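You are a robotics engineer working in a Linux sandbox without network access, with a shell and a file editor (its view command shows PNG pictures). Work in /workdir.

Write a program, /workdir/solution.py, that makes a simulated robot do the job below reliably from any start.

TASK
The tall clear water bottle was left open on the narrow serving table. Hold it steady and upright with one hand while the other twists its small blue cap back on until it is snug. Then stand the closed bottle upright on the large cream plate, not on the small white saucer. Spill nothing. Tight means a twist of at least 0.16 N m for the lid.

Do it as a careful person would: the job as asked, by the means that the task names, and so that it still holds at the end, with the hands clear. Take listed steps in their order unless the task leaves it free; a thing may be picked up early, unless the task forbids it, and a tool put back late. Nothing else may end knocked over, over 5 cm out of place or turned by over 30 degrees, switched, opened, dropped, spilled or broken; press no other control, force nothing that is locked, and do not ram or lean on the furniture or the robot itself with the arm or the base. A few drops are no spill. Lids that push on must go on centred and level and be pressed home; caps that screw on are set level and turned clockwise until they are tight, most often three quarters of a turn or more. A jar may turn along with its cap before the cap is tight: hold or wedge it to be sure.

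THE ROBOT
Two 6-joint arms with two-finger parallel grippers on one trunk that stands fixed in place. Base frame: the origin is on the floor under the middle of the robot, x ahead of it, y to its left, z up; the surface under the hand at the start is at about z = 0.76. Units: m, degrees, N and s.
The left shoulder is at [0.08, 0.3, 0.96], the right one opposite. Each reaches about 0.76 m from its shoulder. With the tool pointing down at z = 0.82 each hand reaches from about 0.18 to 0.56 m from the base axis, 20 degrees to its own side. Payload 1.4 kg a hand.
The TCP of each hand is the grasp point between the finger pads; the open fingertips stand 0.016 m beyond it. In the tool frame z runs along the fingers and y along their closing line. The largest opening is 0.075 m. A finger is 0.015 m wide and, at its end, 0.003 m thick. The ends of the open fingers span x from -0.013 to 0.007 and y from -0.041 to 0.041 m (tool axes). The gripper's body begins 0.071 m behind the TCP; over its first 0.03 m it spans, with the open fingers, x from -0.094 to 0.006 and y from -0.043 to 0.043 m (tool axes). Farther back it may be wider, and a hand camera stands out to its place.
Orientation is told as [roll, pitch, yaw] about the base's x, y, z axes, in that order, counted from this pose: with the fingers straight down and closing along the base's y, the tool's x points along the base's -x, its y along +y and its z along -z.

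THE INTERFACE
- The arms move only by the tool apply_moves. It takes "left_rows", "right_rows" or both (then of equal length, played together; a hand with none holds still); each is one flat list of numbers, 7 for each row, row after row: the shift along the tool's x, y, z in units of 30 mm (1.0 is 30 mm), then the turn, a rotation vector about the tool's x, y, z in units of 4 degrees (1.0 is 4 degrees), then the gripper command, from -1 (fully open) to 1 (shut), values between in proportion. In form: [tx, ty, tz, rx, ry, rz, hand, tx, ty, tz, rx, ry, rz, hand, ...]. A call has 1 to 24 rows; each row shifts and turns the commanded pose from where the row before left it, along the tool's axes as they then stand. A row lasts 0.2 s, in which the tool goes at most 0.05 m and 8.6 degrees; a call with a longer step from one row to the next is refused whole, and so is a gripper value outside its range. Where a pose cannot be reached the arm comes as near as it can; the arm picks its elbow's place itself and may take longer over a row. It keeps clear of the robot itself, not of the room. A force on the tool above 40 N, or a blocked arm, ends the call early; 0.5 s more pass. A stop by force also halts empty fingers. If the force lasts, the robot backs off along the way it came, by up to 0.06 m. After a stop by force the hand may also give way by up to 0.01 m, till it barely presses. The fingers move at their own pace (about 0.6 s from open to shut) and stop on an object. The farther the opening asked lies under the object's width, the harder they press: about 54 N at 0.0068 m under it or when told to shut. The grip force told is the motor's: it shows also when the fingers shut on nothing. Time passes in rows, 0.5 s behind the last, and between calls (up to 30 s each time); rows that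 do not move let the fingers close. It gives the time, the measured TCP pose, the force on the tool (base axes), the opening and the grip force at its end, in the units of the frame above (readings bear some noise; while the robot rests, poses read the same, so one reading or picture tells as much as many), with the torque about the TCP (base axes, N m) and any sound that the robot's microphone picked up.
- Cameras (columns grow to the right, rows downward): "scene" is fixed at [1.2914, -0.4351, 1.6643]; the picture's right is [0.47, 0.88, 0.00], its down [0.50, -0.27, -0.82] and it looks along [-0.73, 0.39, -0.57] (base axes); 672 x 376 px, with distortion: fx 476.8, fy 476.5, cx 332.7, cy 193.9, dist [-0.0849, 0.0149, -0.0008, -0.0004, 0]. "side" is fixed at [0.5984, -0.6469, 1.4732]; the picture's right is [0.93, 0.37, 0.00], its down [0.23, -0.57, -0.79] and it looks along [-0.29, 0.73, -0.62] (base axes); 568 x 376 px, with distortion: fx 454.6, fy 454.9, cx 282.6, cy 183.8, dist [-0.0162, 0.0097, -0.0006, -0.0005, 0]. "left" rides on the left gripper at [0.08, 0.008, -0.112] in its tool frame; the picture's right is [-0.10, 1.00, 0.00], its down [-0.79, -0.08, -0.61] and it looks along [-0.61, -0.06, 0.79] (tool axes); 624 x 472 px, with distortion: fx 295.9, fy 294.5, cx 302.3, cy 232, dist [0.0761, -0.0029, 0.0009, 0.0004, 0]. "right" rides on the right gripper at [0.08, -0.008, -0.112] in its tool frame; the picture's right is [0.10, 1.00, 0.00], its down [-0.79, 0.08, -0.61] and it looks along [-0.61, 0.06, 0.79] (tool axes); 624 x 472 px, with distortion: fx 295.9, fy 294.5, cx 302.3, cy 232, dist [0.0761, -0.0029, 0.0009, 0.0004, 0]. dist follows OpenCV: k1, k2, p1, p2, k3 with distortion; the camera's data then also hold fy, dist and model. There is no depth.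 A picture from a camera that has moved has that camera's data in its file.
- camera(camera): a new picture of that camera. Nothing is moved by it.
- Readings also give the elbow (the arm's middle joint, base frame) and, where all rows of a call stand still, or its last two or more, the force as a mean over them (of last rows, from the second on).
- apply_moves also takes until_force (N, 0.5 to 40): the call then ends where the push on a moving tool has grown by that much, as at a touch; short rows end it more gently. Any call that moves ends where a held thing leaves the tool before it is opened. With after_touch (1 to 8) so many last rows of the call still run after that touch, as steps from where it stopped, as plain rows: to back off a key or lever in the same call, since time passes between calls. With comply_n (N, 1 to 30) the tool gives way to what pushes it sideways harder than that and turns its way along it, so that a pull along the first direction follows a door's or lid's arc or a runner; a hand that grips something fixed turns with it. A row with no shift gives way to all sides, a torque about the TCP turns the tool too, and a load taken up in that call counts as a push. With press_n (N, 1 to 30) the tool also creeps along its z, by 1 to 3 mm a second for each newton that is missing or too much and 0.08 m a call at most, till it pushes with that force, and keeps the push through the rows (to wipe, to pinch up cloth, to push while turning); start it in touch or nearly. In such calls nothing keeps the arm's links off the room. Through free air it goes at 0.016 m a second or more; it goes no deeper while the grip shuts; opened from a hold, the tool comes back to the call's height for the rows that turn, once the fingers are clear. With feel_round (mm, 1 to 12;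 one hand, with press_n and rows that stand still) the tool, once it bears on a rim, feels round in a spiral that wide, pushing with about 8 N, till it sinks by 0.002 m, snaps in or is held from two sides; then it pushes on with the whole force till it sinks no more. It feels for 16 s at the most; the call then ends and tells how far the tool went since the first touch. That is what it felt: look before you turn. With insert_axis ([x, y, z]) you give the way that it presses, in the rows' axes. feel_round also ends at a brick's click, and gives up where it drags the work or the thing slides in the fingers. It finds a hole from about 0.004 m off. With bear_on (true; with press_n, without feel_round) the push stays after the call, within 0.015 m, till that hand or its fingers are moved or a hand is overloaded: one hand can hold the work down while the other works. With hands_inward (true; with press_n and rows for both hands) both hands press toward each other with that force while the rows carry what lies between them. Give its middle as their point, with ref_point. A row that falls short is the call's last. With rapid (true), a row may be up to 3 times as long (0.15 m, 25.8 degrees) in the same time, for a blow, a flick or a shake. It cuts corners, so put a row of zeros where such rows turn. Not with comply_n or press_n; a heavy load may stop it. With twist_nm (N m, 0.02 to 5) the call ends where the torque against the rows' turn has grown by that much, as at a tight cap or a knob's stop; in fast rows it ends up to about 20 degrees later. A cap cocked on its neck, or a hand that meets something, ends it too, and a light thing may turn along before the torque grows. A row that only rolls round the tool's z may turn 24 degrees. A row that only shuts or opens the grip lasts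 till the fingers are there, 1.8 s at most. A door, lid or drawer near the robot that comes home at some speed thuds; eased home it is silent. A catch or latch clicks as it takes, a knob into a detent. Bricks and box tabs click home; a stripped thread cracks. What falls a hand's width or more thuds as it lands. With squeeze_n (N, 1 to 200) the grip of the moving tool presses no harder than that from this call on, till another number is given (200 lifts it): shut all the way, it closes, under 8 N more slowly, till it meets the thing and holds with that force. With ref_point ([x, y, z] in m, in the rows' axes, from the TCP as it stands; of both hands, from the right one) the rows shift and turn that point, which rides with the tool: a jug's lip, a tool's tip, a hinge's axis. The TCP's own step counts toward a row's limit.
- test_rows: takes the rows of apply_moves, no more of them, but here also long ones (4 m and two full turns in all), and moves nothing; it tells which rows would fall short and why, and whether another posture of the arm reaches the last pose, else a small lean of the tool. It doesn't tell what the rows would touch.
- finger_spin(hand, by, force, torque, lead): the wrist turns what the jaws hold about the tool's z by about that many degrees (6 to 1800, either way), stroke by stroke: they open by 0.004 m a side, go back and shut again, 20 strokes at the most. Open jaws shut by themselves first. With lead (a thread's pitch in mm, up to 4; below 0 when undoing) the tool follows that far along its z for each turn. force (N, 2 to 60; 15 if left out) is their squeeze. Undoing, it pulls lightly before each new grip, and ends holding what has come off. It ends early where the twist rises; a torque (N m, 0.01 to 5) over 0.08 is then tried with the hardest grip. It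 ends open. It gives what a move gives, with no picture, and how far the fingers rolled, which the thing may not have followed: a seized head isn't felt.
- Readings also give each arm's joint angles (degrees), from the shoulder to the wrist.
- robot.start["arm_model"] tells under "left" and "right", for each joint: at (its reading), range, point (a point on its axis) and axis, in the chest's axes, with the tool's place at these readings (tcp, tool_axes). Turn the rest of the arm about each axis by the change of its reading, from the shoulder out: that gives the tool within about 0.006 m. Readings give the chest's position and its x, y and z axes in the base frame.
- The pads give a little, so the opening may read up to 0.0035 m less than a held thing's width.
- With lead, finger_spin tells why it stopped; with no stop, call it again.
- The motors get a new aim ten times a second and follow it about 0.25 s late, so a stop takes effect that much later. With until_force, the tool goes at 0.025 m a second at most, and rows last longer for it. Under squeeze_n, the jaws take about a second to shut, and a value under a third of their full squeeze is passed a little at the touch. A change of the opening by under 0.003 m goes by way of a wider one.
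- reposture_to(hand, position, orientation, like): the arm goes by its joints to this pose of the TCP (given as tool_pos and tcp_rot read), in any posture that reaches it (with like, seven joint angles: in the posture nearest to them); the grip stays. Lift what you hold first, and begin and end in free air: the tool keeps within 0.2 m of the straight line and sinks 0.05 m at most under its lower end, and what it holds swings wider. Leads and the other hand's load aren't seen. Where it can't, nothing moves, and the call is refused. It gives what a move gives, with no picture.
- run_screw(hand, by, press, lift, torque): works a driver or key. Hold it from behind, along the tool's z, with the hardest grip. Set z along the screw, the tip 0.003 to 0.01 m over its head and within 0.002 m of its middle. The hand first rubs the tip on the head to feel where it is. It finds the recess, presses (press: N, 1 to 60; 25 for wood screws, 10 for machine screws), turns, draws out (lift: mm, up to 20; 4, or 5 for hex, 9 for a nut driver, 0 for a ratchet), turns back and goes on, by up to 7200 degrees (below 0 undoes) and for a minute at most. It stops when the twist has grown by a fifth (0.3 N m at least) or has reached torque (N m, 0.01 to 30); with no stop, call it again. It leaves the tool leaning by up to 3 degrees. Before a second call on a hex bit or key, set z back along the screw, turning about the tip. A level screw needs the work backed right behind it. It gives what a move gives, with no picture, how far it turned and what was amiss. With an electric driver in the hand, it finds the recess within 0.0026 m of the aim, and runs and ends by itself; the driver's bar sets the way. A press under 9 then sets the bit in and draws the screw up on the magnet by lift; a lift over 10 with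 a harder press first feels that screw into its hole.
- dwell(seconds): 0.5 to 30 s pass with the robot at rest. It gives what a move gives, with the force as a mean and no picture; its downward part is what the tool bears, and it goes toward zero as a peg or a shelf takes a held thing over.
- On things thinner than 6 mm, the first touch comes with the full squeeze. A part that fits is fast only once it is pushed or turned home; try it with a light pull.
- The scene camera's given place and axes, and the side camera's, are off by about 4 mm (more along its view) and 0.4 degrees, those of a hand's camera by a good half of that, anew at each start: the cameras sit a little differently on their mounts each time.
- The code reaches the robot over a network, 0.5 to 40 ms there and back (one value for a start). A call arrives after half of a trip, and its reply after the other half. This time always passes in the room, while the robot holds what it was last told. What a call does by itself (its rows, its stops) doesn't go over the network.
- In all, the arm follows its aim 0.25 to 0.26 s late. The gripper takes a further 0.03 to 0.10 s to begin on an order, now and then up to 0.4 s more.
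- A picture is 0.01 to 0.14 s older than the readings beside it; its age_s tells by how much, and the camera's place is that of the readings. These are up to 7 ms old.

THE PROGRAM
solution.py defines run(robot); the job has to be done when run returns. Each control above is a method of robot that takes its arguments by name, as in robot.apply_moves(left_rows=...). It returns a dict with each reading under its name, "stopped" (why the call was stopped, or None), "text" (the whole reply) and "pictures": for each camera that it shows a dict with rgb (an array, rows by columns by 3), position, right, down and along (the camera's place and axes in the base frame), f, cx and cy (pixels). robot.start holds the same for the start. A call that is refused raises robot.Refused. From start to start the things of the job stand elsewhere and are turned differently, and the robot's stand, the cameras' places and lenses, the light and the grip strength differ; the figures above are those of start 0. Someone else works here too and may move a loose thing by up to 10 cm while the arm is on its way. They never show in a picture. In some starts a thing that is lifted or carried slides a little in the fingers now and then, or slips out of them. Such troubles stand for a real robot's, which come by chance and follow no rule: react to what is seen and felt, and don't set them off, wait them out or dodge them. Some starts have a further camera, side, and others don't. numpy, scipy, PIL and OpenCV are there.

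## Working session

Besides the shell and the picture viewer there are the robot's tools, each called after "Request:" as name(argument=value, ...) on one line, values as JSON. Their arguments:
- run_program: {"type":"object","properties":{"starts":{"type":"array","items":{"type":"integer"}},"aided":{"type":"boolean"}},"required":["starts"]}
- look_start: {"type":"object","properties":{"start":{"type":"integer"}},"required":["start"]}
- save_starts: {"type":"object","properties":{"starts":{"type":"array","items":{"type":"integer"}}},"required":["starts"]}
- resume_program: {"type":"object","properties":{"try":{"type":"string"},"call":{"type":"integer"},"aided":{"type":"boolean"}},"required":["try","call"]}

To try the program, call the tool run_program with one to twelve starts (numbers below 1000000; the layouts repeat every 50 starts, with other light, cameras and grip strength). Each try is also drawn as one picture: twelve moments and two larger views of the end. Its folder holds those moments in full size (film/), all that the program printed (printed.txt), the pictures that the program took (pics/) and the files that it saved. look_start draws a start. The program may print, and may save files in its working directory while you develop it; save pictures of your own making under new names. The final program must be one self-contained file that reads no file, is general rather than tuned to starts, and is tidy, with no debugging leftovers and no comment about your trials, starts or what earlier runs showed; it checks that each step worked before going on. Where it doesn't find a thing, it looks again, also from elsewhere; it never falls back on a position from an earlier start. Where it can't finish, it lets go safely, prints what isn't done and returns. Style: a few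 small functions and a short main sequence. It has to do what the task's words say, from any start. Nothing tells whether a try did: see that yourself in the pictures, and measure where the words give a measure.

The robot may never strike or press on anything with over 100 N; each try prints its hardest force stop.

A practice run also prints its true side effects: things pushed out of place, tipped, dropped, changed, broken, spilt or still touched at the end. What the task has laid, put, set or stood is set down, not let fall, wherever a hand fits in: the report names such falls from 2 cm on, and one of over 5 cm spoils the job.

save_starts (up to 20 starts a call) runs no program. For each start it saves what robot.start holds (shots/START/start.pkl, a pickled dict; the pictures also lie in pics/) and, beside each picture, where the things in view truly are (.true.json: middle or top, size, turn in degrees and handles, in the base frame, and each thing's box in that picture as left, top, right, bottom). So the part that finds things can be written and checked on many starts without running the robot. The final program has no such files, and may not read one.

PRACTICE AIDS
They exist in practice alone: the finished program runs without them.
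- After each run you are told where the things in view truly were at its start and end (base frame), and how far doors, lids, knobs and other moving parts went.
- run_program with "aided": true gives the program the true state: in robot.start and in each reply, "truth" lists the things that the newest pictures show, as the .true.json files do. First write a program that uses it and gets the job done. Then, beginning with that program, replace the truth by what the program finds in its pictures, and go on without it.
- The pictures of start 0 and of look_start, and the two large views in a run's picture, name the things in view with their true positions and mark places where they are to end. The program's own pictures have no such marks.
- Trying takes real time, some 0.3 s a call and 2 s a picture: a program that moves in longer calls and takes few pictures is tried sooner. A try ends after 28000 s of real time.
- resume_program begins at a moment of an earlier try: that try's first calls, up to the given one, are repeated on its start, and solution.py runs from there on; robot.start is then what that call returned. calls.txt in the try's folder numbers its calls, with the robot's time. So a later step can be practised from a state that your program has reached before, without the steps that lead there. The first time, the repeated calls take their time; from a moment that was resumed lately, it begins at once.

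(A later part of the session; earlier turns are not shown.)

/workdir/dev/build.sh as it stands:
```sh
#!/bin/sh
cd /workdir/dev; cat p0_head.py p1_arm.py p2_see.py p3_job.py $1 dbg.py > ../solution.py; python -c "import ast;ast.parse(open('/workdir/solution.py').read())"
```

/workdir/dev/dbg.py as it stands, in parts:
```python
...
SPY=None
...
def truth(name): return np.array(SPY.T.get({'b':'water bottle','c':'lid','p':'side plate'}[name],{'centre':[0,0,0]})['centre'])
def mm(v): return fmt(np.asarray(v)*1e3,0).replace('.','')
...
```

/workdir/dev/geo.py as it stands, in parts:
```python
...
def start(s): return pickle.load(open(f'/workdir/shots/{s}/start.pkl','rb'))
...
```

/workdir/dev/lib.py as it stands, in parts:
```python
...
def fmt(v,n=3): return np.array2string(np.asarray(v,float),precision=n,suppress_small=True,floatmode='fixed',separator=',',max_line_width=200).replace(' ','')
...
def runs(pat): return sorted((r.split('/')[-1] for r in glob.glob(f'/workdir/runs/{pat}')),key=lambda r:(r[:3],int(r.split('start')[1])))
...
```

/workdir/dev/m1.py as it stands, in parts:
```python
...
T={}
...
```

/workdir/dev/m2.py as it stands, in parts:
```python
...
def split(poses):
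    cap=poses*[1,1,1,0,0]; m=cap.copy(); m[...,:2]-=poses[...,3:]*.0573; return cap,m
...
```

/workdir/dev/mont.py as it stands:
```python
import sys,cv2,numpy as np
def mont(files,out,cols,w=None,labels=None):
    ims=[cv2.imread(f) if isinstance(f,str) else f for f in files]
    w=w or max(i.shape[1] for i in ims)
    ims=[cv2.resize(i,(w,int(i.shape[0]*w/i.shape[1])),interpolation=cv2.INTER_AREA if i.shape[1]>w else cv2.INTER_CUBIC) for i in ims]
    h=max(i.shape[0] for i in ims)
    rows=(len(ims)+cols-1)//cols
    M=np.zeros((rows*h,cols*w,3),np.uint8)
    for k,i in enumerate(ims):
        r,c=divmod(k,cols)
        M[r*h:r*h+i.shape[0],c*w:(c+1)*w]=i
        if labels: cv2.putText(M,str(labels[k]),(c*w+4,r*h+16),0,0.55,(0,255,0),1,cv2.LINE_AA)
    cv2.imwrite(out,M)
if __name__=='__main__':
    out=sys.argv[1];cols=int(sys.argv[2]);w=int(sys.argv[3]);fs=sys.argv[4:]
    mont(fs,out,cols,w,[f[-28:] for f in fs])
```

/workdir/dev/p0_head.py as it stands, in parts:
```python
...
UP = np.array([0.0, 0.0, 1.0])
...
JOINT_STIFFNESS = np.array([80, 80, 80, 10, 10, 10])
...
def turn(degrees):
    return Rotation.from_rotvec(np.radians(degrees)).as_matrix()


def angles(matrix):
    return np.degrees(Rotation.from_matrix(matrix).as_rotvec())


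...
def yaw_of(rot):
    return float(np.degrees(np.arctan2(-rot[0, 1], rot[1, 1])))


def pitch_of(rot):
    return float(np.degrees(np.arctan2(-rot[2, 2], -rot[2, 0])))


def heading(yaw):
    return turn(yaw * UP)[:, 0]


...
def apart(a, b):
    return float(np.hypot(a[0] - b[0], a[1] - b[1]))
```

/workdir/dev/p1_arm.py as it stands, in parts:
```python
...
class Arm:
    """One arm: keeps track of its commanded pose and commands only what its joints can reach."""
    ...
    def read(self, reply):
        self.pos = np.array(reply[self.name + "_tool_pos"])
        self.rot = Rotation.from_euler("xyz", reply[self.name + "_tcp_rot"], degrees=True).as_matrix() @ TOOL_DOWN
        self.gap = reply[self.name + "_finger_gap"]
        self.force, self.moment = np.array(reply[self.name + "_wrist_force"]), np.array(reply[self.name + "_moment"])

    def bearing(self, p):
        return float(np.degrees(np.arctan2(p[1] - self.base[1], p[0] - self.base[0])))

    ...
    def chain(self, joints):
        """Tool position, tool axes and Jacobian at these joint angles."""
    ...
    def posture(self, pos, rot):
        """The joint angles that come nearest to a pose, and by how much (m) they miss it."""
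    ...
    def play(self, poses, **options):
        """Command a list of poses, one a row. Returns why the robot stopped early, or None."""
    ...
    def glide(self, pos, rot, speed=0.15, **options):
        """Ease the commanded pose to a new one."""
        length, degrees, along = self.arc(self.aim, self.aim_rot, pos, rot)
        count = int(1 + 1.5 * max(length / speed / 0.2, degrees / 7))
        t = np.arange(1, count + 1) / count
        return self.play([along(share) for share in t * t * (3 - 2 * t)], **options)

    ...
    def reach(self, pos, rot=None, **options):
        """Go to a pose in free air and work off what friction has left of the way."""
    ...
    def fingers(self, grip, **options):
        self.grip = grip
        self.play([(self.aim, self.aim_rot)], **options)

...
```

Request:
resume_program(try="031_start151", call=41, aided=true)

```text
start 151: the program ran to its end; ended at 63 s after 4 calls; force stops 0; side effects: water bottle is still touched; picture: runs/035_start151/film.png
truly, at the start (base frame, m): water bottle middle [0.442, -0.275, 0.866], turned 6.0 degrees; side plate middle [0.414, 0.141, 0.77], turned 5.0 degrees; lid middle [0.438, -0.34, 0.766], turned -90.0 degrees
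truly, at the end (base frame, m): water bottle middle [0.438, -0.271, 0.868], turned 6.0 degrees; side plate middle [0.414, 0.141, 0.77], turned 5.0 degrees; lid middle [0.438, -0.34, 0.766], turned -90.0 degrees; cloth napkin middle [0.823, -0.251, 0.768]
[4 p0] TEXT go ['stopped in row 5 (left hand): the arm was blocked; the commanded pose ']
ramp {'comply_n': 30} STOP stopped in row 5 (left hand): the arm was blocked; t [-3,5,2] lag [0,0,0] dt 1.2 [-1,1,-2] Bz 1 5
```

```bash
cd /workdir/dev; cat > x_hop.py <<'E'

def run(robot):
    robot.start.update(robot.dwell(seconds=.5))
    L=Arm(robot,'left'); L.grip=1
    robot.camera(camera='scene')
    p0,r0=L.pos,L.rot; side=heading(L.bearing(p0)+90)
    def braced(pos,rot,load):
        J=L.chain(L.posture(pos,rot)[0])[2]; sag=J@(J[2]*load/JOINT_STIFFNESS); return pos+sag[:3],turn(np.degrees(sag[3:]))@rot
    def go(tag,way,**o):
        t=robot.dwell(seconds=.5)['time']
        stop=L.play([braced(p0+d*side+h*UP,r0,w) for d,h,w in way],**o)
        print(tag,o,'STOP '+stop[:52] if stop else 'ok',mm(L.pos-p0),'lag',mm(L.aim-L.pos),'%.1f'%np.linalg.norm(angles(L.aim_rot@L.rot.T)),'dt %.1f'%(SPY.last['time']-t-.2*len(way)),mm(L.force/1e3),'Bz %.0f'%(truth('b')[2]*1e3-867),SPY.T['water bottle']['tilt'])
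        if L.gap<.058: raise SystemExit
        if stop:
            L.read(robot.dwell(seconds=1)); a=L.pos; f=L.force
            L.fingers(-1); L.read(robot.dwell(seconds=1)); print('   later',mm(a-p0),mm(f/1e3),'opened',mm(L.pos-p0),angles(L.rot@r0.T).round(1))
            L.aim,L.aim_rot=L.pos,L.rot; L.reach(p0,r0); L.aim,L.aim_rot=L.pos,L.rot; L.fingers(1)
        return not stop
    def down():
        d=(L.pos-p0)@side
        L.glide(p0+d*side-.003*UP,r0); L.glide(p0,r0)
    W=4.4;H=.045
    ramp=lambda n:[(0,H*s,W*s) for s in np.arange(1,n+1)/n]
    try:
        go('still',ramp(5)+[(0,H,W)]*3);down()
        if go('over',ramp(5)+[(0,H+.02,W),(0,H+.02,W),(0,H+.01,W),(0,H,W)]):
            go('side',[(d,H,W) for d in (.013,.027,.04)])
        down()
        go('ramp',ramp(5),twist_nm=5);down()
        go('ramp',ramp(5),until_force=40);down()
    except SystemExit: pass
E
./build.sh x_hop.py
```

```text
(no output)
```

Request:
resume_program(try="031_start151", call=41, aided=true)

```text
start 151: the program ran to its end; ended at 95 s after 28 calls; force stops 0; side effects: water bottle is still touched; picture: runs/036_start151/film.png
truly, at the start (base frame, m): water bottle middle [0.442, -0.275, 0.866], turned 6.0 degrees; side plate middle [0.414, 0.141, 0.77], turned 5.0 degrees; lid middle [0.438, -0.34, 0.766], turned -90.0 degrees
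truly, at the end (base frame, m): water bottle middle [0.428, -0.258, 0.867], turned 6.0 degrees; side plate middle [0.414, 0.141, 0.77], turned 5.0 degrees; lid middle [0.438, -0.34, 0.766], turned -90.0 degrees; cloth napkin middle [0.823, -0.251, 0.768]
[4 p0] TEXT go ['stopped in row 8 (left hand): the arm was blocked; the commanded pose ']
still {} STOP stopped in row 8 (left hand): the arm was blocked; t [-4,5,3] lag [0,0,0] 0.0 dt 1.3 [-1,1,-1] Bz 1 5
   later [-4,5,3] [-0,1,-0] opened [-2,3,7] [ 3.1  2.2 -0.2]
over {} ok [5,-6,60] lag [5,-9,42] 7.5 dt 0.8 [-0,-1,-2] Bz 63 2
side {} ok [35,17,56] lag [8,-8,46] 7.8 dt 0.6 [-3,4,-3] Bz 59 2
ramp {'twist_nm': 5} ok [2,-1,32] lag [7,-14,70] 9.9 dt 0.6 [4,-4,-6] Bz 34 1
ramp {'until_force': 40} ok [1,-0,25] lag [8,-14,77] 10.5 dt 3.8 [-0,1,-9] Bz 27 1
```

```bash
cd /workdir/dev; python - <<'E'
s=open('x_hop.py').read()
i=s.index("        go('still'"); j=s.index("    except SystemExit")
s=s[:i]+'''        go('ramp',ramp(5),twist_nm=5); go('side',[(d,H,W) for d in (.013,.027,.04)],twist_nm=5); down()
        go('ramp',ramp(9),twist_nm=5); go('side plain',[(d,H,W) for d in (.013,.027,.04)]); down()
        go('over',ramp(5)+[(0,H+.005,W),(0,H+.005,W),(0,H-.005,W),(0,H-.015,W)]); go('side',[(d,H-.015,W) for d in (.013,.027,.04)]); down()
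        go('ramp',ramp(5));down()
'''+s[j:]
open('x_hop.py','w').write(s)
E
./build.sh x_hop.py
```

```text
(no output)
```

Request:
resume_program(try="031_start151", call=41, aided=true)

```text
start 151: the program ran to its end; ended at 72 s after 14 calls; force stops 0; side effects: water bottle is still touched; picture: runs/037_start151/film.png
truly, at the start (base frame, m): water bottle middle [0.442, -0.275, 0.866], turned 6.0 degrees; side plate middle [0.414, 0.141, 0.77], turned 5.0 degrees; lid middle [0.438, -0.34, 0.766], turned -90.0 degrees
truly, at the end (base frame, m): water bottle middle [0.432, -0.263, 0.866], turned 6.0 degrees; side plate middle [0.414, 0.141, 0.77], turned 5.0 degrees; lid middle [0.438, -0.34, 0.766], turned -90.0 degrees; cloth napkin middle [0.823, -0.251, 0.768]
[4 p0] TEXT go ['stopped in row 5 (left hand): the arm was blocked; the commanded pose ']
ramp {'twist_nm': 5} STOP stopped in row 5 (left hand): the arm was blocked; t [-4,5,3] lag [0,0,0] 0.0 dt 1.2 [-1,0,-2] Bz 1 5
   later [-4,5,3] [-0,0,-1] opened [-2,2,7] [ 2.8  1.9 -0.2]
Traceback (most recent call last):
  File "solution.py", line 941, in run
    try: real_run(SPY)
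         ~~~~~~~~^^^^^
  File "solution.py", line 892, in run
    go('ramp',ramp(5),twist_nm=5); go('side',[(d,H,W) for d in (.013,.027,.04)],twist_nm=5); down()
                                   ~~^^^^^^^^^^^^^^^^^^^^^^^^^^^^^^^^^^^^^^^^^^^^^^^^^^^^^^
  File "solution.py", line 878, in go
    stop=L.play([braced(p0+d*side+h*UP,r0,w) for d,h,w in way],**o)
  File "solution.py", line 124, in play
    reply = self.robot.apply_moves(**{self.name + "_rows": [float(v) for v in rows]}, **options)
  File "solution.py", line 916, in call
    r=getattr(s.robot,name)(*a,**k); s.take(r); s.n+=1; who=s.who()
Refused: row 1 steps farther than a row can; nothing moved
```

```bash
cd /workdir/dev; cat > t32.py <<'E'
from lib import *
class Rb: pass
for run in runs(sys.argv[1]):
  calls,start=pickle.load(open(f'/workdir/runs/{run}/calls.pkl','rb'))
  rb=Rb();rb.start=start; A={a:Arm(rb,a) for a in('left','right')}; last=start
  notes=open(f'/workdir/runs/{run}/notes.txt').read().split('\n'); oor={int(l.split()[0][1:]) for l in notes if 'out of reach' in l}
  print(run)
  for n,who,name,k,r in calls:
    if name!='apply_moves': continue
    a='left' if 'left_rows' in k else 'right'; arm=A[a]; p0=arm.pos
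    for row in np.reshape(k[a+'_rows'],(-1,7)):
        arm.aim=arm.aim+arm.aim_rot@row[:3]*.03; arm.aim_rot=arm.aim_rot@turn(row[3:6]*4)
    arm.read(r)
    if who in sys.argv[2].split(',') and (who!='swing' or len(k[a+'_rows'])>20):
        q=arm.posture(arm.aim,arm.aim_rot)[0]
        print(n,who,a[0],len(k[a+'_rows'])//7,'r %.2f y%.0f p%.0f'%(apart(arm.pos,arm.base),yaw_of(arm.aim_rot),pitch_of(arm.aim_rot)),'lag',fmt((arm.aim-arm.pos)*1e3,0),'%.1f'%np.linalg.norm(angles(arm.aim_rot@arm.rot.T)),'want',fmt(q,0),'got',fmt(r[a+'_joint angles'],0),fmt(arm.force,0),'OOR' if n in oor else '',(r['stopped'] or '')[30:55])
    if r['stopped'] or n in oor: arm.aim,arm.aim_rot=arm.pos,arm.rot
    last=r
print(A['right'].limits,start['arm_model']['right']['range'])
E
timeout 200 python t32.py '031_start15[02345]' swing; timeout 100 python t32.py '031_start15[04]' park | cut -c1-70
```

```text
031_start150
97 swing r 10 r 0.47 y-26 p65 lag [1.,-3.,-4.] 1.7 want [38.,42.,45.,81.,113.,62.] got [38.,41.,0.,46.,80.,111.,62.] [2.,2.,2.]  
101 swing r 19 r 0.47 y94 p66 lag [2.,-0.,-1.] 0.4 want [30.,43.,42.,83.,69.,-62.] got [31.,42.,0.,44.,82.,69.,-61.] [-11.,-6.,-5.]  
108 swing r 19 r 0.47 y-26 p66 lag [-1.,-5.,-2.] 2.2 want [37.,41.,46.,81.,111.,61.] got [37.,41.,0.,46.,80.,110.,62.] [4.,2.,2.]  
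112 swing r 19 r 0.47 y94 p66 lag [2.,-1.,-2.] 0.5 want [30.,43.,41.,84.,69.,-62.] got [30.,43.,0.,42.,84.,69.,-61.] [-8.,-4.,-3.]  
124 swing r 19 r 0.46 y-26 p66 lag [-2.,0.,0.] 40.7 want [38.,40.,48.,80.,112.,62.] got [35.,31.,0.,65.,60.,97.,19.] [0.,-1.,0.]  : the torque grew by the 
031_start152
123 swing r 10 r 0.48 y77 p66 lag [1.,-0.,1.] 0.5 want [19.,46.,39.,83.,70.,-56.] got [19.,44.,0.,41.,81.,70.,-56.] [-12.,-2.,-5.]  
136 swing r 17 r 0.48 y-33 p66 lag [-3.,6.,4.] 12.2 want [26.,45.,41.,81.,110.,57.] got [25.,40.,0.,51.,72.,107.,43.] [-6.,-6.,1.] OOR 
140 swing r 15 r 0.47 y77 p66 lag [4.,-5.,-5.] 0.8 want [19.,43.,44.,80.,70.,-56.] got [20.,42.,0.,45.,79.,70.,-56.] [-3.,-0.,-1.]  
153 swing r 17 r 0.47 y-33 p66 lag [-8.,1.,-2.] 7.9 want [26.,40.,51.,76.,111.,56.] got [25.,37.,0.,56.,69.,109.,48.] [-2.,-4.,0.] OOR 
157 swing r 16 r 0.46 y77 p66 lag [12.,-1.,-2.] 1.6 want [19.,42.,45.,80.,70.,-56.] got [19.,41.,0.,47.,81.,70.,-56.] [-13.,-3.,-6.]  
174 swing r 17 r 0.47 y-33 p65 lag [-7.,-1.,-3.] 4.3 want [26.,40.,51.,77.,112.,56.] got [25.,38.,0.,54.,73.,110.,52.] [2.,-2.,-1.] OOR 
178 swing r 17 r 0.46 y77 p66 lag [14.,-5.,-4.] 1.7 want [19.,42.,45.,79.,70.,-56.] got [20.,41.,0.,47.,81.,70.,-56.] [-10.,-2.,-3.]  
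195 swing r 17 r 0.47 y-33 p63 lag [-2.,-3.,-0.] 58.5 want [26.,38.,54.,74.,113.,55.] got [22.,30.,0.,66.,58.,88.,-3.] [-2.,-2.,-2.]   the torque grew by the a
031_start153
127 swing r 11 r 0.39 y-56 p74 lag [0.,0.,-10.] 19.9 want [15.,24.,77.,73.,105.,70.] got [14.,21.,0.,80.,67.,103.,50.] [-3.,-1.,1.] OOR 
131 swing r 19 r 0.39 y84 p84 lag [1.,2.,12.] 2.6 want [17.,29.,67.,81.,84.,-67.] got [16.,30.,0.,68.,82.,84.,-66.] [10.,2.,3.]  
147 swing r 22 r 0.39 y-56 p84 lag [-0.,-8.,8.] 1.7 want [10.,30.,64.,85.,97.,66.] got [10.,32.,0.,64.,85.,95.,66.] [6.,3.,3.]  
151 swing r 22 r 0.39 y84 p84 lag [0.,1.,13.] 2.7 want [16.,28.,68.,81.,84.,-68.] got [16.,30.,0.,68.,81.,84.,-66.] [3.,1.,1.]  
158 swing r 22 r 0.39 y-56 p83 lag [-4.,-0.,8.] 65.9 want [11.,29.,65.,85.,97.,67.] got [14.,33.,0.,61.,81.,92.,4.] [-3.,-0.,0.]  : the torque grew by the 
031_start154
99 swing r 11 r 0.48 y85 p66 lag [1.,-1.,-3.] 0.6 want [22.,46.,39.,83.,69.,-61.] got [22.,46.,0.,40.,83.,69.,-61.] [6.,3.,4.]  
111 swing r 19 r 0.47 y-35 p66 lag [2.,12.,1.] 8.4 want [30.,48.,37.,85.,112.,62.] got [29.,44.,0.,44.,80.,112.,52.] [-5.,-4.,-0.] OOR 
115 swing r 18 r 0.49 y85 p66 lag [0.,-13.,-5.] 2.7 want [23.,48.,36.,85.,69.,-61.] got [23.,46.,0.,38.,82.,67.,-59.] [6.,3.,4.]  
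132 swing r 19 r 0.47 y-35 p68 lag [-6.,15.,0.] 6.6 want [30.,46.,39.,85.,110.,63.] got [29.,48.,0.,35.,86.,112.,56.] [7.,4.,6.]  : the torque grew by the 
143 swing r 16 r 0.48 y85 p66 lag [4.,-9.,7.] 16.5 want [22.,48.,36.,85.,69.,-61.] got [24.,54.,0.,25.,89.,73.,-43.] [7.,4.,3.] OOR 
159 swing r 9 r 0.47 y81 p66 lag [-2.,-0.,-11.] 2.1 want [22.,41.,47.,79.,70.,-56.] got [22.,39.,0.,47.,78.,70.,-56.] [-4.,-1.,-1.]  
172 swing r 17 r 0.47 y-29 p67 lag [-0.,16.,-6.] 49.6 want [29.,43.,48.,75.,108.,56.] got [26.,34.,0.,62.,61.,93.,5.] [1.,0.,0.]  : the torque grew by the 
031_start155
96 swing r 11 r 0.35 y-38 p77 lag [-0.,1.,-7.] 1.4 want [31.,17.,84.,74.,102.,69.] got [32.,16.,0.,84.,74.,102.,68.] [-5.,-4.,-0.]  
100 swing r 22 r 0.36 y102 p84 lag [-2.,-1.,3.] 0.5 want [35.,21.,78.,79.,85.,-66.] got [35.,21.,0.,78.,79.,84.,-66.] [5.,3.,2.]  
107 swing r 22 r 0.36 y-38 p84 lag [-2.,3.,3.] 1.3 want [29.,21.,78.,79.,96.,67.] got [29.,21.,0.,78.,79.,97.,67.] [7.,3.,2.]  
111 swing r 22 r 0.36 y102 p84 lag [-1.,-1.,2.] 0.7 want [36.,20.,78.,79.,85.,-66.] got [36.,21.,0.,78.,78.,85.,-65.] [5.,4.,2.]  
114 swing r 22 r 0.36 y-38 p84 lag [-0.,6.,2.] 87.7 want [29.,21.,78.,79.,96.,67.] got [34.,22.,0.,77.,75.,90.,-16.] [0.,0.,-0.]   the torque grew by the a
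[[-145.  -85.   22.  -85.    5. -115.]
 [ 170.  115.  172.   85.  175.  115.]] [[-148.0, 173.0], [-88.0, 118.0], [0.0, 0.0], [2.0, 175.0], [-88.0, 88.0], [2.0, 178.0], [-118.0, 118.0]]
031_start150
1 park r 3 r 0.33 y1 p90 lag [3.,-0.,6.] 1.0 want [0.,25.,89.,66.,90.,
2 park r 7 r 0.34 y1 p65 lag [0.,-1.,6.] 1.1 want [0.,2.,87.,66.,90.,-
3 park r 5 r 0.25 y-20 p70 lag [-2.,0.,1.] 0.2 want [-20.,-9.,90.,80.,
4 park l 3 r 0.34 y-0 p90 lag [2.,-0.,6.] 0.9 want [-0.,25.,88.,66.,90
5 park l 7 r 0.34 y-0 p65 lag [2.,-0.,7.] 1.3 want [-0.,3.,87.,66.,90.
6 park l 3 r 0.25 y0 p70 lag [-3.,-2.,-0.] 0.4 want [0.,-9.,90.,80.,90
9 park r 15 r 0.25 y45 p62 lag [-1.,-0.,1.] 0.6 want [45.,-17.,97.,72.
11 park r 8 r 0.25 y10 p70 lag [0.,-1.,0.] 0.2 want [10.,-9.,90.,80.,9
13 park r 8 r 0.25 y-25 p72 lag [-1.,-0.,-0.] 0.3 want [-25.,-7.,88.,8
15 park l 10 r 0.25 y-45 p60 lag [1.,-0.,0.] 0.5 want [45.,-19.,99.,69
17 park l 10 r 0.25 y-0 p72 lag [0.,1.,0.] 0.6 want [0.,-7.,88.,82.,90
19 park r 2 r 0.25 y-20 p70 lag [1.,1.,-0.] 0.6 want [-20.,-9.,90.,80.
20 park l 1 r 0.25 y-0 p70 lag [-1.,-0.,1.] 0.5 want [0.,-9.,90.,80.,9
129 park r 3 r 0.46 y12 p65 lag [1.,0.,-1.] 0.7 want [35.,33.,55.,69.,
130 park r 2 r 0.46 y12 p65 lag [1.,1.,-3.] 0.6 want [36.,39.,36.,82.,
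131 park r 16 r 0.26 y-20 p70 lag [-6.,1.,-1.] 0.8 want [-20.,-9.,90.,
150 park r 1 r 0.26 y-20 p70 lag [-5.,1.,-1.] 0.7 want [-20.,-9.,90.,8
151 park l 3 r 0.32 y26 p14 lag [3.,-1.,4.] 0.4 want [33.,-7.,160.,-37
152 park l 7 r 0.32 y26 p39 lag [2.,-2.,0.] 0.9 want [24.,-14.,111.,46
153 park l 9 r 0.25 y0 p70 lag [2.,-1.,3.] 0.8 want [0.,-9.,90.,80.,90
031_start154
1 park r 3 r 0.33 y0 p91 lag [2.,-0.,6.] 1.0 want [0.,25.,89.,67.,90.,
2 park r 7 r 0.34 y0 p65 lag [-1.,-0.,5.] 0.8 want [-0.,2.,88.,66.,90.
3 park r 5 r 0.25 y-20 p70 lag [-4.,-0.,2.] 0.4 want [-20.,-9.,90.,80.
4 park l 3 r 0.33 y0 p90 lag [3.,-0.,5.] 0.9 want [-0.,25.,88.,67.,90.
5 park l 7 r 0.34 y0 p65 lag [1.,-1.,6.] 1.1 want [-1.,3.,87.,66.,90.,
6 park l 3 r 0.25 y0 p70 lag [-3.,-3.,-0.] 0.5 want [0.,-9.,90.,80.,90
9 park r 15 r 0.25 y45 p62 lag [0.,1.,0.] 0.6 want [45.,-17.,97.,72.,9
11 park r 8 r 0.25 y10 p70 lag [0.,1.,1.] 0.5 want [10.,-9.,90.,80.,90
13 park r 8 r 0.25 y-25 p72 lag [-0.,-0.,1.] 0.3 want [-25.,-7.,88.,82
15 park l 10 r 0.25 y-45 p60 lag [-0.,-0.,1.] 0.5 want [45.,-19.,99.,7
17 park l 10 r 0.25 y0 p72 lag [1.,-0.,0.] 0.3 want [0.,-7.,88.,82.,90
19 park r 2 r 0.25 y-20 p70 lag [1.,1.,0.] 0.5 want [-20.,-9.,90.,80.,
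20 park l 1 r 0.25 y0 p70 lag [0.,-1.,0.] 0.5 want [0.,-9.,90.,80.,90.
150 park r 3 r 0.46 y85 p69 lag [-15.,4.,5.] 3.1 want [23.,42.,47.,85.
151 park r 4 r 0.44 y84 p64 lag [-5.,4.,-1.] 1.4 want [23.,34.,47.,85.
152 park r 23 r 0.25 y-20 p70 lag [-2.,1.,3.] 2.0 want [-20.,-9.,90.,8
177 park r 3 r 0.47 y17 p66 lag [1.,2.,-2.] 0.6 want [26.,36.,51.,69.,
178 park r 3 r 0.47 y17 p65 lag [3.,-0.,1.] 0.8 want [26.,41.,32.,82.,
179 park r 14 r 0.25 y-20 p70 lag [-5.,0.,1.] 0.3 want [-20.,-9.,90.,8
200 park r 1 r 0.25 y-20 p70 lag [-3.,1.,2.] 0.4 want [-20.,-9.,90.,80
201 park l 3 r 0.33 y25 p15 lag [0.,0.,0.] 1.7 want [34.,-5.,158.,-35.
202 park l 7 r 0.33 y25 p40 lag [1.,2.,-4.] 1.4 want [25.,-13.,109.,46
203 park l 9 r 0.25 y0 p70 lag [-2.,2.,-4.] 1.0 want [0.,-9.,90.,80.,9
[[-145.  -85.   22.  -85.    5. -115.]
 [ 170.  115.  172.   85.  175.  115.]] [[-148.0, 173.0], [-88.0, 118.
```

```bash
cd /workdir/dev && ./build.sh && cat build.sh && wc -l p0_head.py p1_arm.py p2_see.py p3_job.py dbg.py && cat p0_head.py p1_arm.py
```

```text
#!/bin/sh
cd /workdir/dev; cat p0_head.py p1_arm.py p2_see.py p3_job.py $1 dbg.py > ../solution.py; python -c "import ast;ast.parse(open('/workdir/solution.py').read())"
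   56 p0_head.py
  125 p1_arm.py
  193 p2_see.py
  493 p3_job.py
   48 dbg.py
  915 total
"""Screw the cap onto the open water bottle, then stand the bottle on the large plate."""
from functools import lru_cache

import cv2
import numpy as np
from scipy.optimize import least_squares
from scipy.spatial.transform import Rotation

UP = np.array([0.0, 0.0, 1.0])
TOOL_DOWN = np.diag([-1.0, 1.0, -1.0])
TABLE = 0.76
JOINT_STIFFNESS = np.array([80, 80, 80, 10, 10, 10])


class Trouble(Exception):
    """A step that did not work."""


# ---------------------------------------------------------------- geometry

def unit(v):
    return v / (np.linalg.norm(v, axis=-1, keepdims=True) + 1e-12)


def turn(degrees):
    return Rotation.from_rotvec(np.radians(degrees)).as_matrix()


def angles(matrix):
    return np.degrees(Rotation.from_matrix(matrix).as_rotvec())


def facing(yaw, pitch):
    """Tool axes with the fingers heading along yaw and pointing pitch degrees below level."""
    return turn(yaw * UP) @ turn([0, pitch - 90, 0]) @ TOOL_DOWN


def yaw_of(rot):
    return float(np.degrees(np.arctan2(-rot[0, 1], rot[1, 1])))


def pitch_of(rot):
    return float(np.degrees(np.arctan2(-rot[2, 2], -rot[2, 0])))


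def heading(yaw):
    return turn(yaw * UP)[:, 0]


def at_height(p, z):
    return np.array([p[0], p[1], z])


def apart(a, b):
    return float(np.hypot(a[0] - b[0], a[1] - b[1]))


# ---------------------------------------------------------------- moving

class Arm:
    """One arm: keeps track of its commanded pose and commands only what its joints can reach."""

    def __init__(self, robot, name):
        self.robot, self.name, self.grip, self.load = robot, name, -1.0, 0.0
        self.pitch = self.first_height = self.grip_height = None
        model, chest = robot.start["arm_model"][name], np.array(robot.start["chest position"])
        joints = [i for i, axis in enumerate(model["axis"]) if any(axis)]
        self.zero, limits, points, axes = (np.array(model[key], float)[joints] for key in ("at", "range", "point", "axis"))
        self.limits = np.array([limits[:, 0] + [3, 3, 20, 3, 3, 3], limits[:, 1] - 3])
        self.points, self.axes = points + chest, unit(axes)
        self.tcp_zero = model["tcp"] + chest
        self.rot_zero = Rotation.from_matrix(np.transpose(model["tool_axes"])).as_matrix()
        self.base = at_height(self.points[0], 0)
        self.read(robot.start)
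        self.aim, self.aim_rot = self.goal, self.goal_rot = self.pos, self.rot

    def read(self, reply):
        self.pos = np.array(reply[self.name + "_tool_pos"])
        self.rot = Rotation.from_euler("xyz", reply[self.name + "_tcp_rot"], degrees=True).as_matrix() @ TOOL_DOWN
        self.gap = reply[self.name + "_finger_gap"]
        self.force, self.moment = np.array(reply[self.name + "_wrist_force"]), np.array(reply[self.name + "_moment"])

    def bearing(self, p):
        return float(np.degrees(np.arctan2(p[1] - self.base[1], p[0] - self.base[0])))

    def polar(self, radius, yaw, z):
        return self.base + radius * heading(yaw) + z * UP

    def chain(self, joints):
        """Tool position, tool axes and Jacobian at these joint angles."""
        rot, shift, points, axes = np.eye(3), np.zeros(3), [], []
        for point, axis, step in zip(self.points, self.axes, turn(self.axes * (joints - self.zero)[:, None])):
            points.append(rot @ point + shift)
            axes.append(rot @ axis)
            rot, shift = rot @ step, shift + rot @ (point - step @ point)
        tcp = rot @ self.tcp_zero + shift
        return tcp, rot @ self.rot_zero, np.c_[np.cross(axes, tcp - np.array(points)), axes].T

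    def posture(self, pos, rot):
        """The joint angles that come nearest to a pose, and by how much (m) they miss it."""
        weights = np.array([1, 1, 1, 0.3, 0.3, 0.3])

        def miss(joints):
            reached, reached_rot, _ = self.chain(joints)
            return weights * np.r_[reached - pos, np.radians(angles(reached_rot @ rot.T))]

        swing = self.zero[0] + self.axes[0, 2] * (self.bearing(pos) - self.bearing(self.tcp_zero))
        fit = least_squares(miss, np.clip([swing, 35, 105, 0, 90, 0], *self.limits), bounds=self.limits, max_nfev=30,
                            jac=lambda joints: np.radians(weights[:, None] * self.chain(joints)[2]), gtol=1e-10)
        return fit.x, np.linalg.norm(fit.fun)

    def reaches(self, pos, rot, spare=4):
        joints, miss = self.posture(pos, rot)
        return miss < 0.001 and np.abs(self.limits - joints).min() > spare

    def play(self, poses, **options):
        """Command a list of poses, one a row. Returns why the robot stopped early, or None."""
        for first in range(0, len(poses), 24):
            rows, aim, aim_rot = [], self.aim, self.aim_rot
            for pos, rot in poses[first:first + 24]:
                pos, rot, _ = self.chain(self.posture(pos, rot)[0])
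                rows += [*(aim_rot.T @ (pos - aim) / 0.03), *(angles(aim_rot.T @ rot) / 4), self.grip]
                aim, aim_rot = pos, rot
            reply = self.robot.apply_moves(**{self.name + "_rows": [float(v) for v in rows]}, **options)
            self.read(reply)
            if reply["stopped"] or "out of reach" in reply["text"]:
                self.aim, self.aim_rot = self.pos, self.rot
                return reply["stopped"]
            self.aim, self.aim_rot = aim, aim_rot
        return None

    def arc(self, pos, rot, to_pos, to_rot):
        """The way between two poses round the arm's base: its length, its turn and the pose at a share of it."""
        begin, end = (np.array([apart(p, self.base), self.bearing(p), p[2]]) for p in (pos, to_pos))
        swing = end[1] - begin[1]
        twist = angles(rot.T @ turn(-swing * UP) @ to_rot)
        return (np.linalg.norm((end - begin) * [1, np.radians(max(begin[0], end[0])), 1]),
                np.linalg.norm(rot @ twist + swing * UP),
                lambda share: (self.polar(*(begin + share * (end - begin))), turn(share * swing * UP) @ rot @ turn(share * twist)))

    def glide(self, pos, rot, speed=0.15, **options):
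        """Ease the commanded pose to a new one."""
        length, degrees, along = self.arc(self.aim, self.aim_rot, pos, rot)
        count = int(1 + 1.5 * max(length / speed / 0.2, degrees / 7))
        t = np.arange(1, count + 1) / count
        return self.play([along(share) for share in t * t * (3 - 2 * t)], **options)

    def bear(self, pos, rot, load, rows):
        """Go to a pose while taking up or giving off a load (N), with the soft joints braced against it."""
        along, poses = self.arc(self.goal, self.goal_rot, pos, rot)[2], []
        for share in np.arange(1, rows + 1) / rows:
            row_pos, row_rot = along(share)
            jacobian = self.chain(self.posture(row_pos, row_rot)[0])[2]
            sag = jacobian @ (jacobian[2] * (self.load + share * (load - self.load)) / JOINT_STIFFNESS)
            poses.append((row_pos + sag[:3], turn(np.degrees(sag[3:])) @ row_rot))
        self.goal, self.goal_rot, self.load = pos, rot, load
        self.play(poses)

    def move(self, pos, rot=None, **options):
        self.goal, self.goal_rot = pos, self.goal_rot if rot is None else rot
        if stop := self.glide(self.goal, self.goal_rot, **options):
            raise Trouble(stop)

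    def reach(self, pos, rot=None, **options):
        """Go to a pose in free air and work off what friction has left of the way."""
        self.move(pos, rot, **options)
        for _ in range(3):
            shift, twist = pos - self.pos, angles(self.goal_rot @ self.rot.T)
            if np.linalg.norm(shift) < 0.0012 and np.linalg.norm(twist) < 0.7:
                break
            self.glide(self.aim + 0.8 * shift, turn(0.7 * twist) @ self.aim_rot)
        if np.linalg.norm(pos - self.pos) > 0.012:
            raise Trouble(f"the {self.name} hand did not get to its place")

    def fingers(self, grip, **options):
        self.grip = grip
        self.play([(self.aim, self.aim_rot)], **options)

    def look(self):
        return View(self.robot.camera(camera=self.name)["pictures"][self.name])
```

```bash
cd /workdir/dev && cat p2_see.py
```

```text
# ---------------------------------------------------------------- seeing
# A pose is (x, y, z, lean_x, lean_y): the foot of a round thing and the slant of its axis.
# Pixels and picture directions are complex numbers, column + 1j * row.

class View:
    """A picture, with the means to score how well the outlines of round things lie on its edges."""

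    def __init__(self, picture, doubt=0.025):
        self.lens, self.doubt = picture, doubt
        self.origin = np.array(picture["position"], float)
        self.axes = np.array([picture[key] for key in ("right", "down", "along")], float)
        rgb = picture["rgb"].astype(np.float32)
        colour = np.log(rgb + 15)
        self.layers = {"light": colour.mean(2), "blue": colour[..., 2] - colour[..., 0], "tint": (rgb[..., 2] - rgb[..., 0]) / 100}

    def table_poses(self):
        """Upright poses on the table within the arms' range, about three pixels apart."""
        lens = self.lens
        rows, columns = np.mgrid[0:lens["rgb"].shape[0]:3, 0:lens["rgb"].shape[1]:3].reshape(2, -1)
        rays = np.c_[(columns - lens["cx"]) / lens["f"], (rows - lens["cy"]) / lens["fy"], np.ones(len(rows))] @ self.axes
        rays = rays[rays[:, 2] < -0.1]
        feet = self.origin + rays * (TABLE - self.origin[2]) / rays[:, 2:]
        feet = feet[(feet[:, 0] > -0.1) & (np.hypot(feet[:, 0], abs(feet[:, 1]) - 0.3) < 0.85)][:30000]
        return np.c_[feet, np.zeros((len(feet), 2))]

    def lathe(self, poses, radius, height, angle):
        """Pixels of points on round things; angle 0 faces the camera and rising angles run anticlockwise."""
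        foot, axis = poses[:, :3] - self.origin, axis_of(poses)
        side = unit(np.cross(foot, axis))
        frame = np.float32(np.stack([foot, axis, np.cross(side, axis), side]) @ self.axes.T).transpose(0, 2, 1)[..., None]
        radius, height, angle = np.float32(radius), np.float32(height), np.float32(np.radians(angle))
        x, y, depth = frame[0] + height * frame[1] + radius * np.cos(angle) * frame[2] + radius * np.sin(angle) * frame[3]
        x, y, lens = x / np.maximum(depth, 1e-3), y / np.maximum(depth, 1e-3), self.lens
        square = np.minimum(x * x + y * y, 2)
        bend = 1 + square * (float(lens["dist"][0]) + square * float(lens["dist"][1]))
        return x * bend * float(lens["f"]) + float(lens["cx"]) + 1j * (y * bend * float(lens["fy"]) + float(lens["cy"]))

    def flanks(self, poses, low, high, count=6):
        """Pixels of the two silhouette lines of a cone, given by (radius, height) at its ends."""
        radius, height = np.linspace(low, high, count).T
        away = self.origin - poses[:, None, :3]
        taper = (high[0] - low[0]) / (high[1] - low[1])
        cosine = (radius + taper * (away[..., 2] - height)) / np.hypot(away[..., 0], away[..., 1])
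        angle = np.degrees(np.arccos(np.clip(cosine, -0.9, 0.9)))
        return self.lathe(poses, radius, height, angle), self.lathe(poses, radius, height, -angle)[:, ::-1]

    def mean(self, pixels, layer):
        return sample(self.layers[layer], pixels).mean(1)

    @lru_cache(16)
    def edges(self, layer, blur, power, faint):
        image = cv2.GaussianBlur(self.layers[layer], (0, 0), 0.8)
        slope = (cv2.Sobel(image, -1, 1, 0) + 1j * cv2.Sobel(image, -1, 0, 1)) / 8
        field = (slope / np.hypot(abs(slope), faint)) ** power
        return cv2.GaussianBlur(np.dstack([field.real, field.imag]), (0, 0), blur)

    def match(self, curves, layer, blur, signed=True, faint=0.04):
        """-1..1 for each curve: how far the layer has an edge along it (if signed: rising to its left)."""
        power, step = 1 if signed else 2, np.diff(curves)
        field = sample(self.edges(layer, blur, power, faint), curves[:, 1:] - step / 2)
        normal = (-1j * step / (abs(step) + 1e-9)) ** power
        return (field[..., 0] * normal.real + field[..., 1] * normal.imag).mean(1)


def sample(image, pixels):
    return cv2.remap(image, np.float32(pixels.real), np.float32(pixels.imag), cv2.INTER_LINEAR)


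def axis_of(pose):
    return unit(np.concatenate([pose[..., 3:5], np.ones_like(pose[..., :1])], -1))


NEAR_ARC = np.linspace(-65, 65, 8)
BODY = [((0.0304, 0.01), (0.0304, 0.058)), ((0.0315, 0.062), (0.0315, 0.13)), ((0.029, 0.14), (0.014, 0.18))]


def bottle_outline(view, poses, blur):
    return np.mean([view.match(line, "light", blur, signed=False) for cone in BODY for line in view.flanks(poses, *cone)], 0)


def bottle_from_afar(view, poses, blur):
    """The bottle's outline, with a pale label that has a blue lower border."""
    low, high = (view.lathe(poses, 0.0315, height, NEAR_ARC) for height in (0.0625, 0.1085))
    sides = sum(view.match(line, "light", blur) for line in view.flanks(poses, (0.0315, 0.07), (0.0315, 0.108), 4))
    label = sides - view.match(high, "light", blur) + view.match(view.lathe(poses, 0.0315, 0.059, NEAR_ARC), "blue", blur)
    below, pale, above = (view.mean(view.lathe(poses, radius, height, NEAR_ARC[2:6]), "light")
                          for radius, height in ((0.03, 0.035), (0.0315, 0.092), (0.022, 0.16)))
    return (0.6 * bottle_outline(view, poses, blur) + 0.1 * label) * np.clip(0.7 + 2 * (pale - np.minimum(below, above)), 0.7, 1)


def bottle_close(view, poses, blur):
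    """The bottle's outline, with both edges of the blue borders of its label."""
    foot, band, line = (view.lathe(poses, 0.0315, height, NEAR_ARC) for height in (0.061, 0.064, 0.1075))
    label = view.match(foot, "blue", blur) + sum(
        sign * (view.match(arc, "light", blur) - view.match(arc, "blue", blur)) for sign, arc in ((1, band), (-1, line)))
    return 0.55 * bottle_outline(view, poses, blur) + 0.09 * label


def cap_lying(view, poses, blur):
    """A blue disc: the near half of its lower rim and the far half of its upper one."""
    angle = np.r_[np.linspace(-90, 90, 9), np.linspace(90, 270, 9), -90]
    outline = view.lathe(poses, 0.0155, np.r_[[0] * 9, [0.013] * 9, 0], angle)
    inside = view.mean(view.lathe(poses, 0.008, 0.008, np.arange(0, 360, 60)), "blue")
    return view.match(outline, "blue", blur, faint=0.08) * np.clip(0.7 + inside, 0, 1)


def drum(view, poses, blur, radius, low, high):
    """The near lower rim and the sides of a blue cylinder."""
    angle = np.r_[[-85] * 4, np.linspace(-75, 75, 13), [85] * 4]
    height = np.interp(range(len(angle)), [0, 3, 17, 20], [high, low, low, high])
    return view.match(view.lathe(poses, radius, height, angle), "tint", blur, faint=0.15)


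def cap_held(view, poses, blur):
    return drum(view, poses, blur, 0.0155, 0, 0.009)


def neck_open(view, poses, blur):
    """The blue ring round the bottle's neck; the pose is that of the mouth above it."""
    inner = view.lathe(poses, 0.0144, -0.0123, np.linspace(-100, 100, 17))
    return (drum(view, poses, blur, 0.0157, -0.0159, -0.0123) - view.match(inner, "tint", blur, faint=0.15)) / 2


def neck_capped(view, poses, blur):
    """The ring and the cap above it; the pose is that of the mouth."""
    return drum(view, poses, blur, 0.0157, -0.0159, 0.003)


def cap_on_rim(view, poses, blur):
    """The cap level with the mouth. In place of a slant the pose holds the cap's offset from the mouth, 1 mm a degree."""
    cap, offset = poses * [1, 1, 1, 0, 0], np.degrees(poses[:, 3:]) / 1000 @ np.eye(2, 5)
    return 0.4 * cap_held(view, cap, blur) + 0.6 * neck_open(view, cap - offset, blur)


def plate_lying(view, poses, blur):
    """A pale disc of the large plate's size."""
    return view.match(view.lathe(poses, 0.099, 0.02, np.linspace(0, 360, 33)), "light", blur, faint=0.08)


CLUTTER = {bottle_from_afar: 0.48, cap_lying: 0.66, plate_lying: 0.6}


def fit(view, thing, guess, sideways, along, up=0.0, lean=0.0, count=2000):
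    """The best pose of a thing within the given distances (m) and lean (degrees) of a guess, and its score."""
    ahead = unit((guess[:3] - view.origin) * [1, 1, 0])
    across, lean = np.cross(UP, ahead), np.radians(lean)
    spread = np.zeros((5, 5))
    spread[:3, :3], spread[3:, 3:] = [sideways * across, along * ahead, up * UP], lean * np.eye(2)
    random = np.random.default_rng(0)
    steps = random.uniform(-1, 1, (4 * count, 5))
    for stage, blur in enumerate((3, 2, 2, 1, 1, 1, 0.5, 0.5, 0.5)):
        scores = thing(view, guess + steps @ spread, blur)
        best = steps[np.argsort(-scores)[:max(count // 40 >> stage, 4)]]
        shape = np.r_[0.12 * 0.6 ** stage * np.eye(5), (best - best.mean(0)) / np.sqrt(4 * len(best))]
        steps = random.permutation(np.resize(best, (count, 5))) + random.normal(size=(count, len(shape))) @ shape
        steps = np.r_[best, steps.clip(-1.3, 1.3)]
    return guess + best[0] @ spread, float(scores.max())


@lru_cache(48)
def sightings(view, thing, most=3):
    """The likeliest places of a thing on the table in one view, as (foot, score)."""
    poses, found = view.table_poses(), []
    scores = thing(view, poses, 2) if len(poses) else []
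    while len(poses) and len(found) < most:
        peak = poses[np.argmax(scores)]
        size = np.linalg.norm(peak[:3] - view.origin)
        pose, score = fit(view, thing, peak, 0.01 * size, 0.03 * size, 0.4 * view.doubt, 100 * view.doubt, count=200)
        found.append((pose[:3], score))
        others = np.linalg.norm(poses - peak, axis=1) > 0.05
        poses, scores = poses[others], scores[others]
    return found


def locate(views, thing, near=None):
    """The place on the table that the views agree on best for a thing, or None."""
    floor = CLUTTER[thing]
    seen = [(foot, (score - floor) ** 2, view) for view in views for foot, score in sightings(view, thing)
            if score > floor and (near is None or apart(foot, near) < 0.17)]
    groups = [[max(close, key=lambda sight: sight[1]) for view in views
               if (close := [sight for sight in seen if sight[2] is view and apart(sight[0], foot) < 0.06])]
              for foot, _, _ in seen]
    best = max(groups, key=lambda group: sum(vote for _, vote, _ in group), default=[])
    if sum(vote for _, vote, _ in best) < 0.03:
        return None
    weights = [vote / view.doubt ** 2 for _, vote, view in best]
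    return at_height(np.average([foot for foot, _, _ in best], 0, weights), TABLE)


def fixed_views(robot):
    return [View(robot.camera(camera=name)["pictures"][name], doubt=0.012)
            for name in ("scene", "side") if name in robot.start["pictures"]]
```

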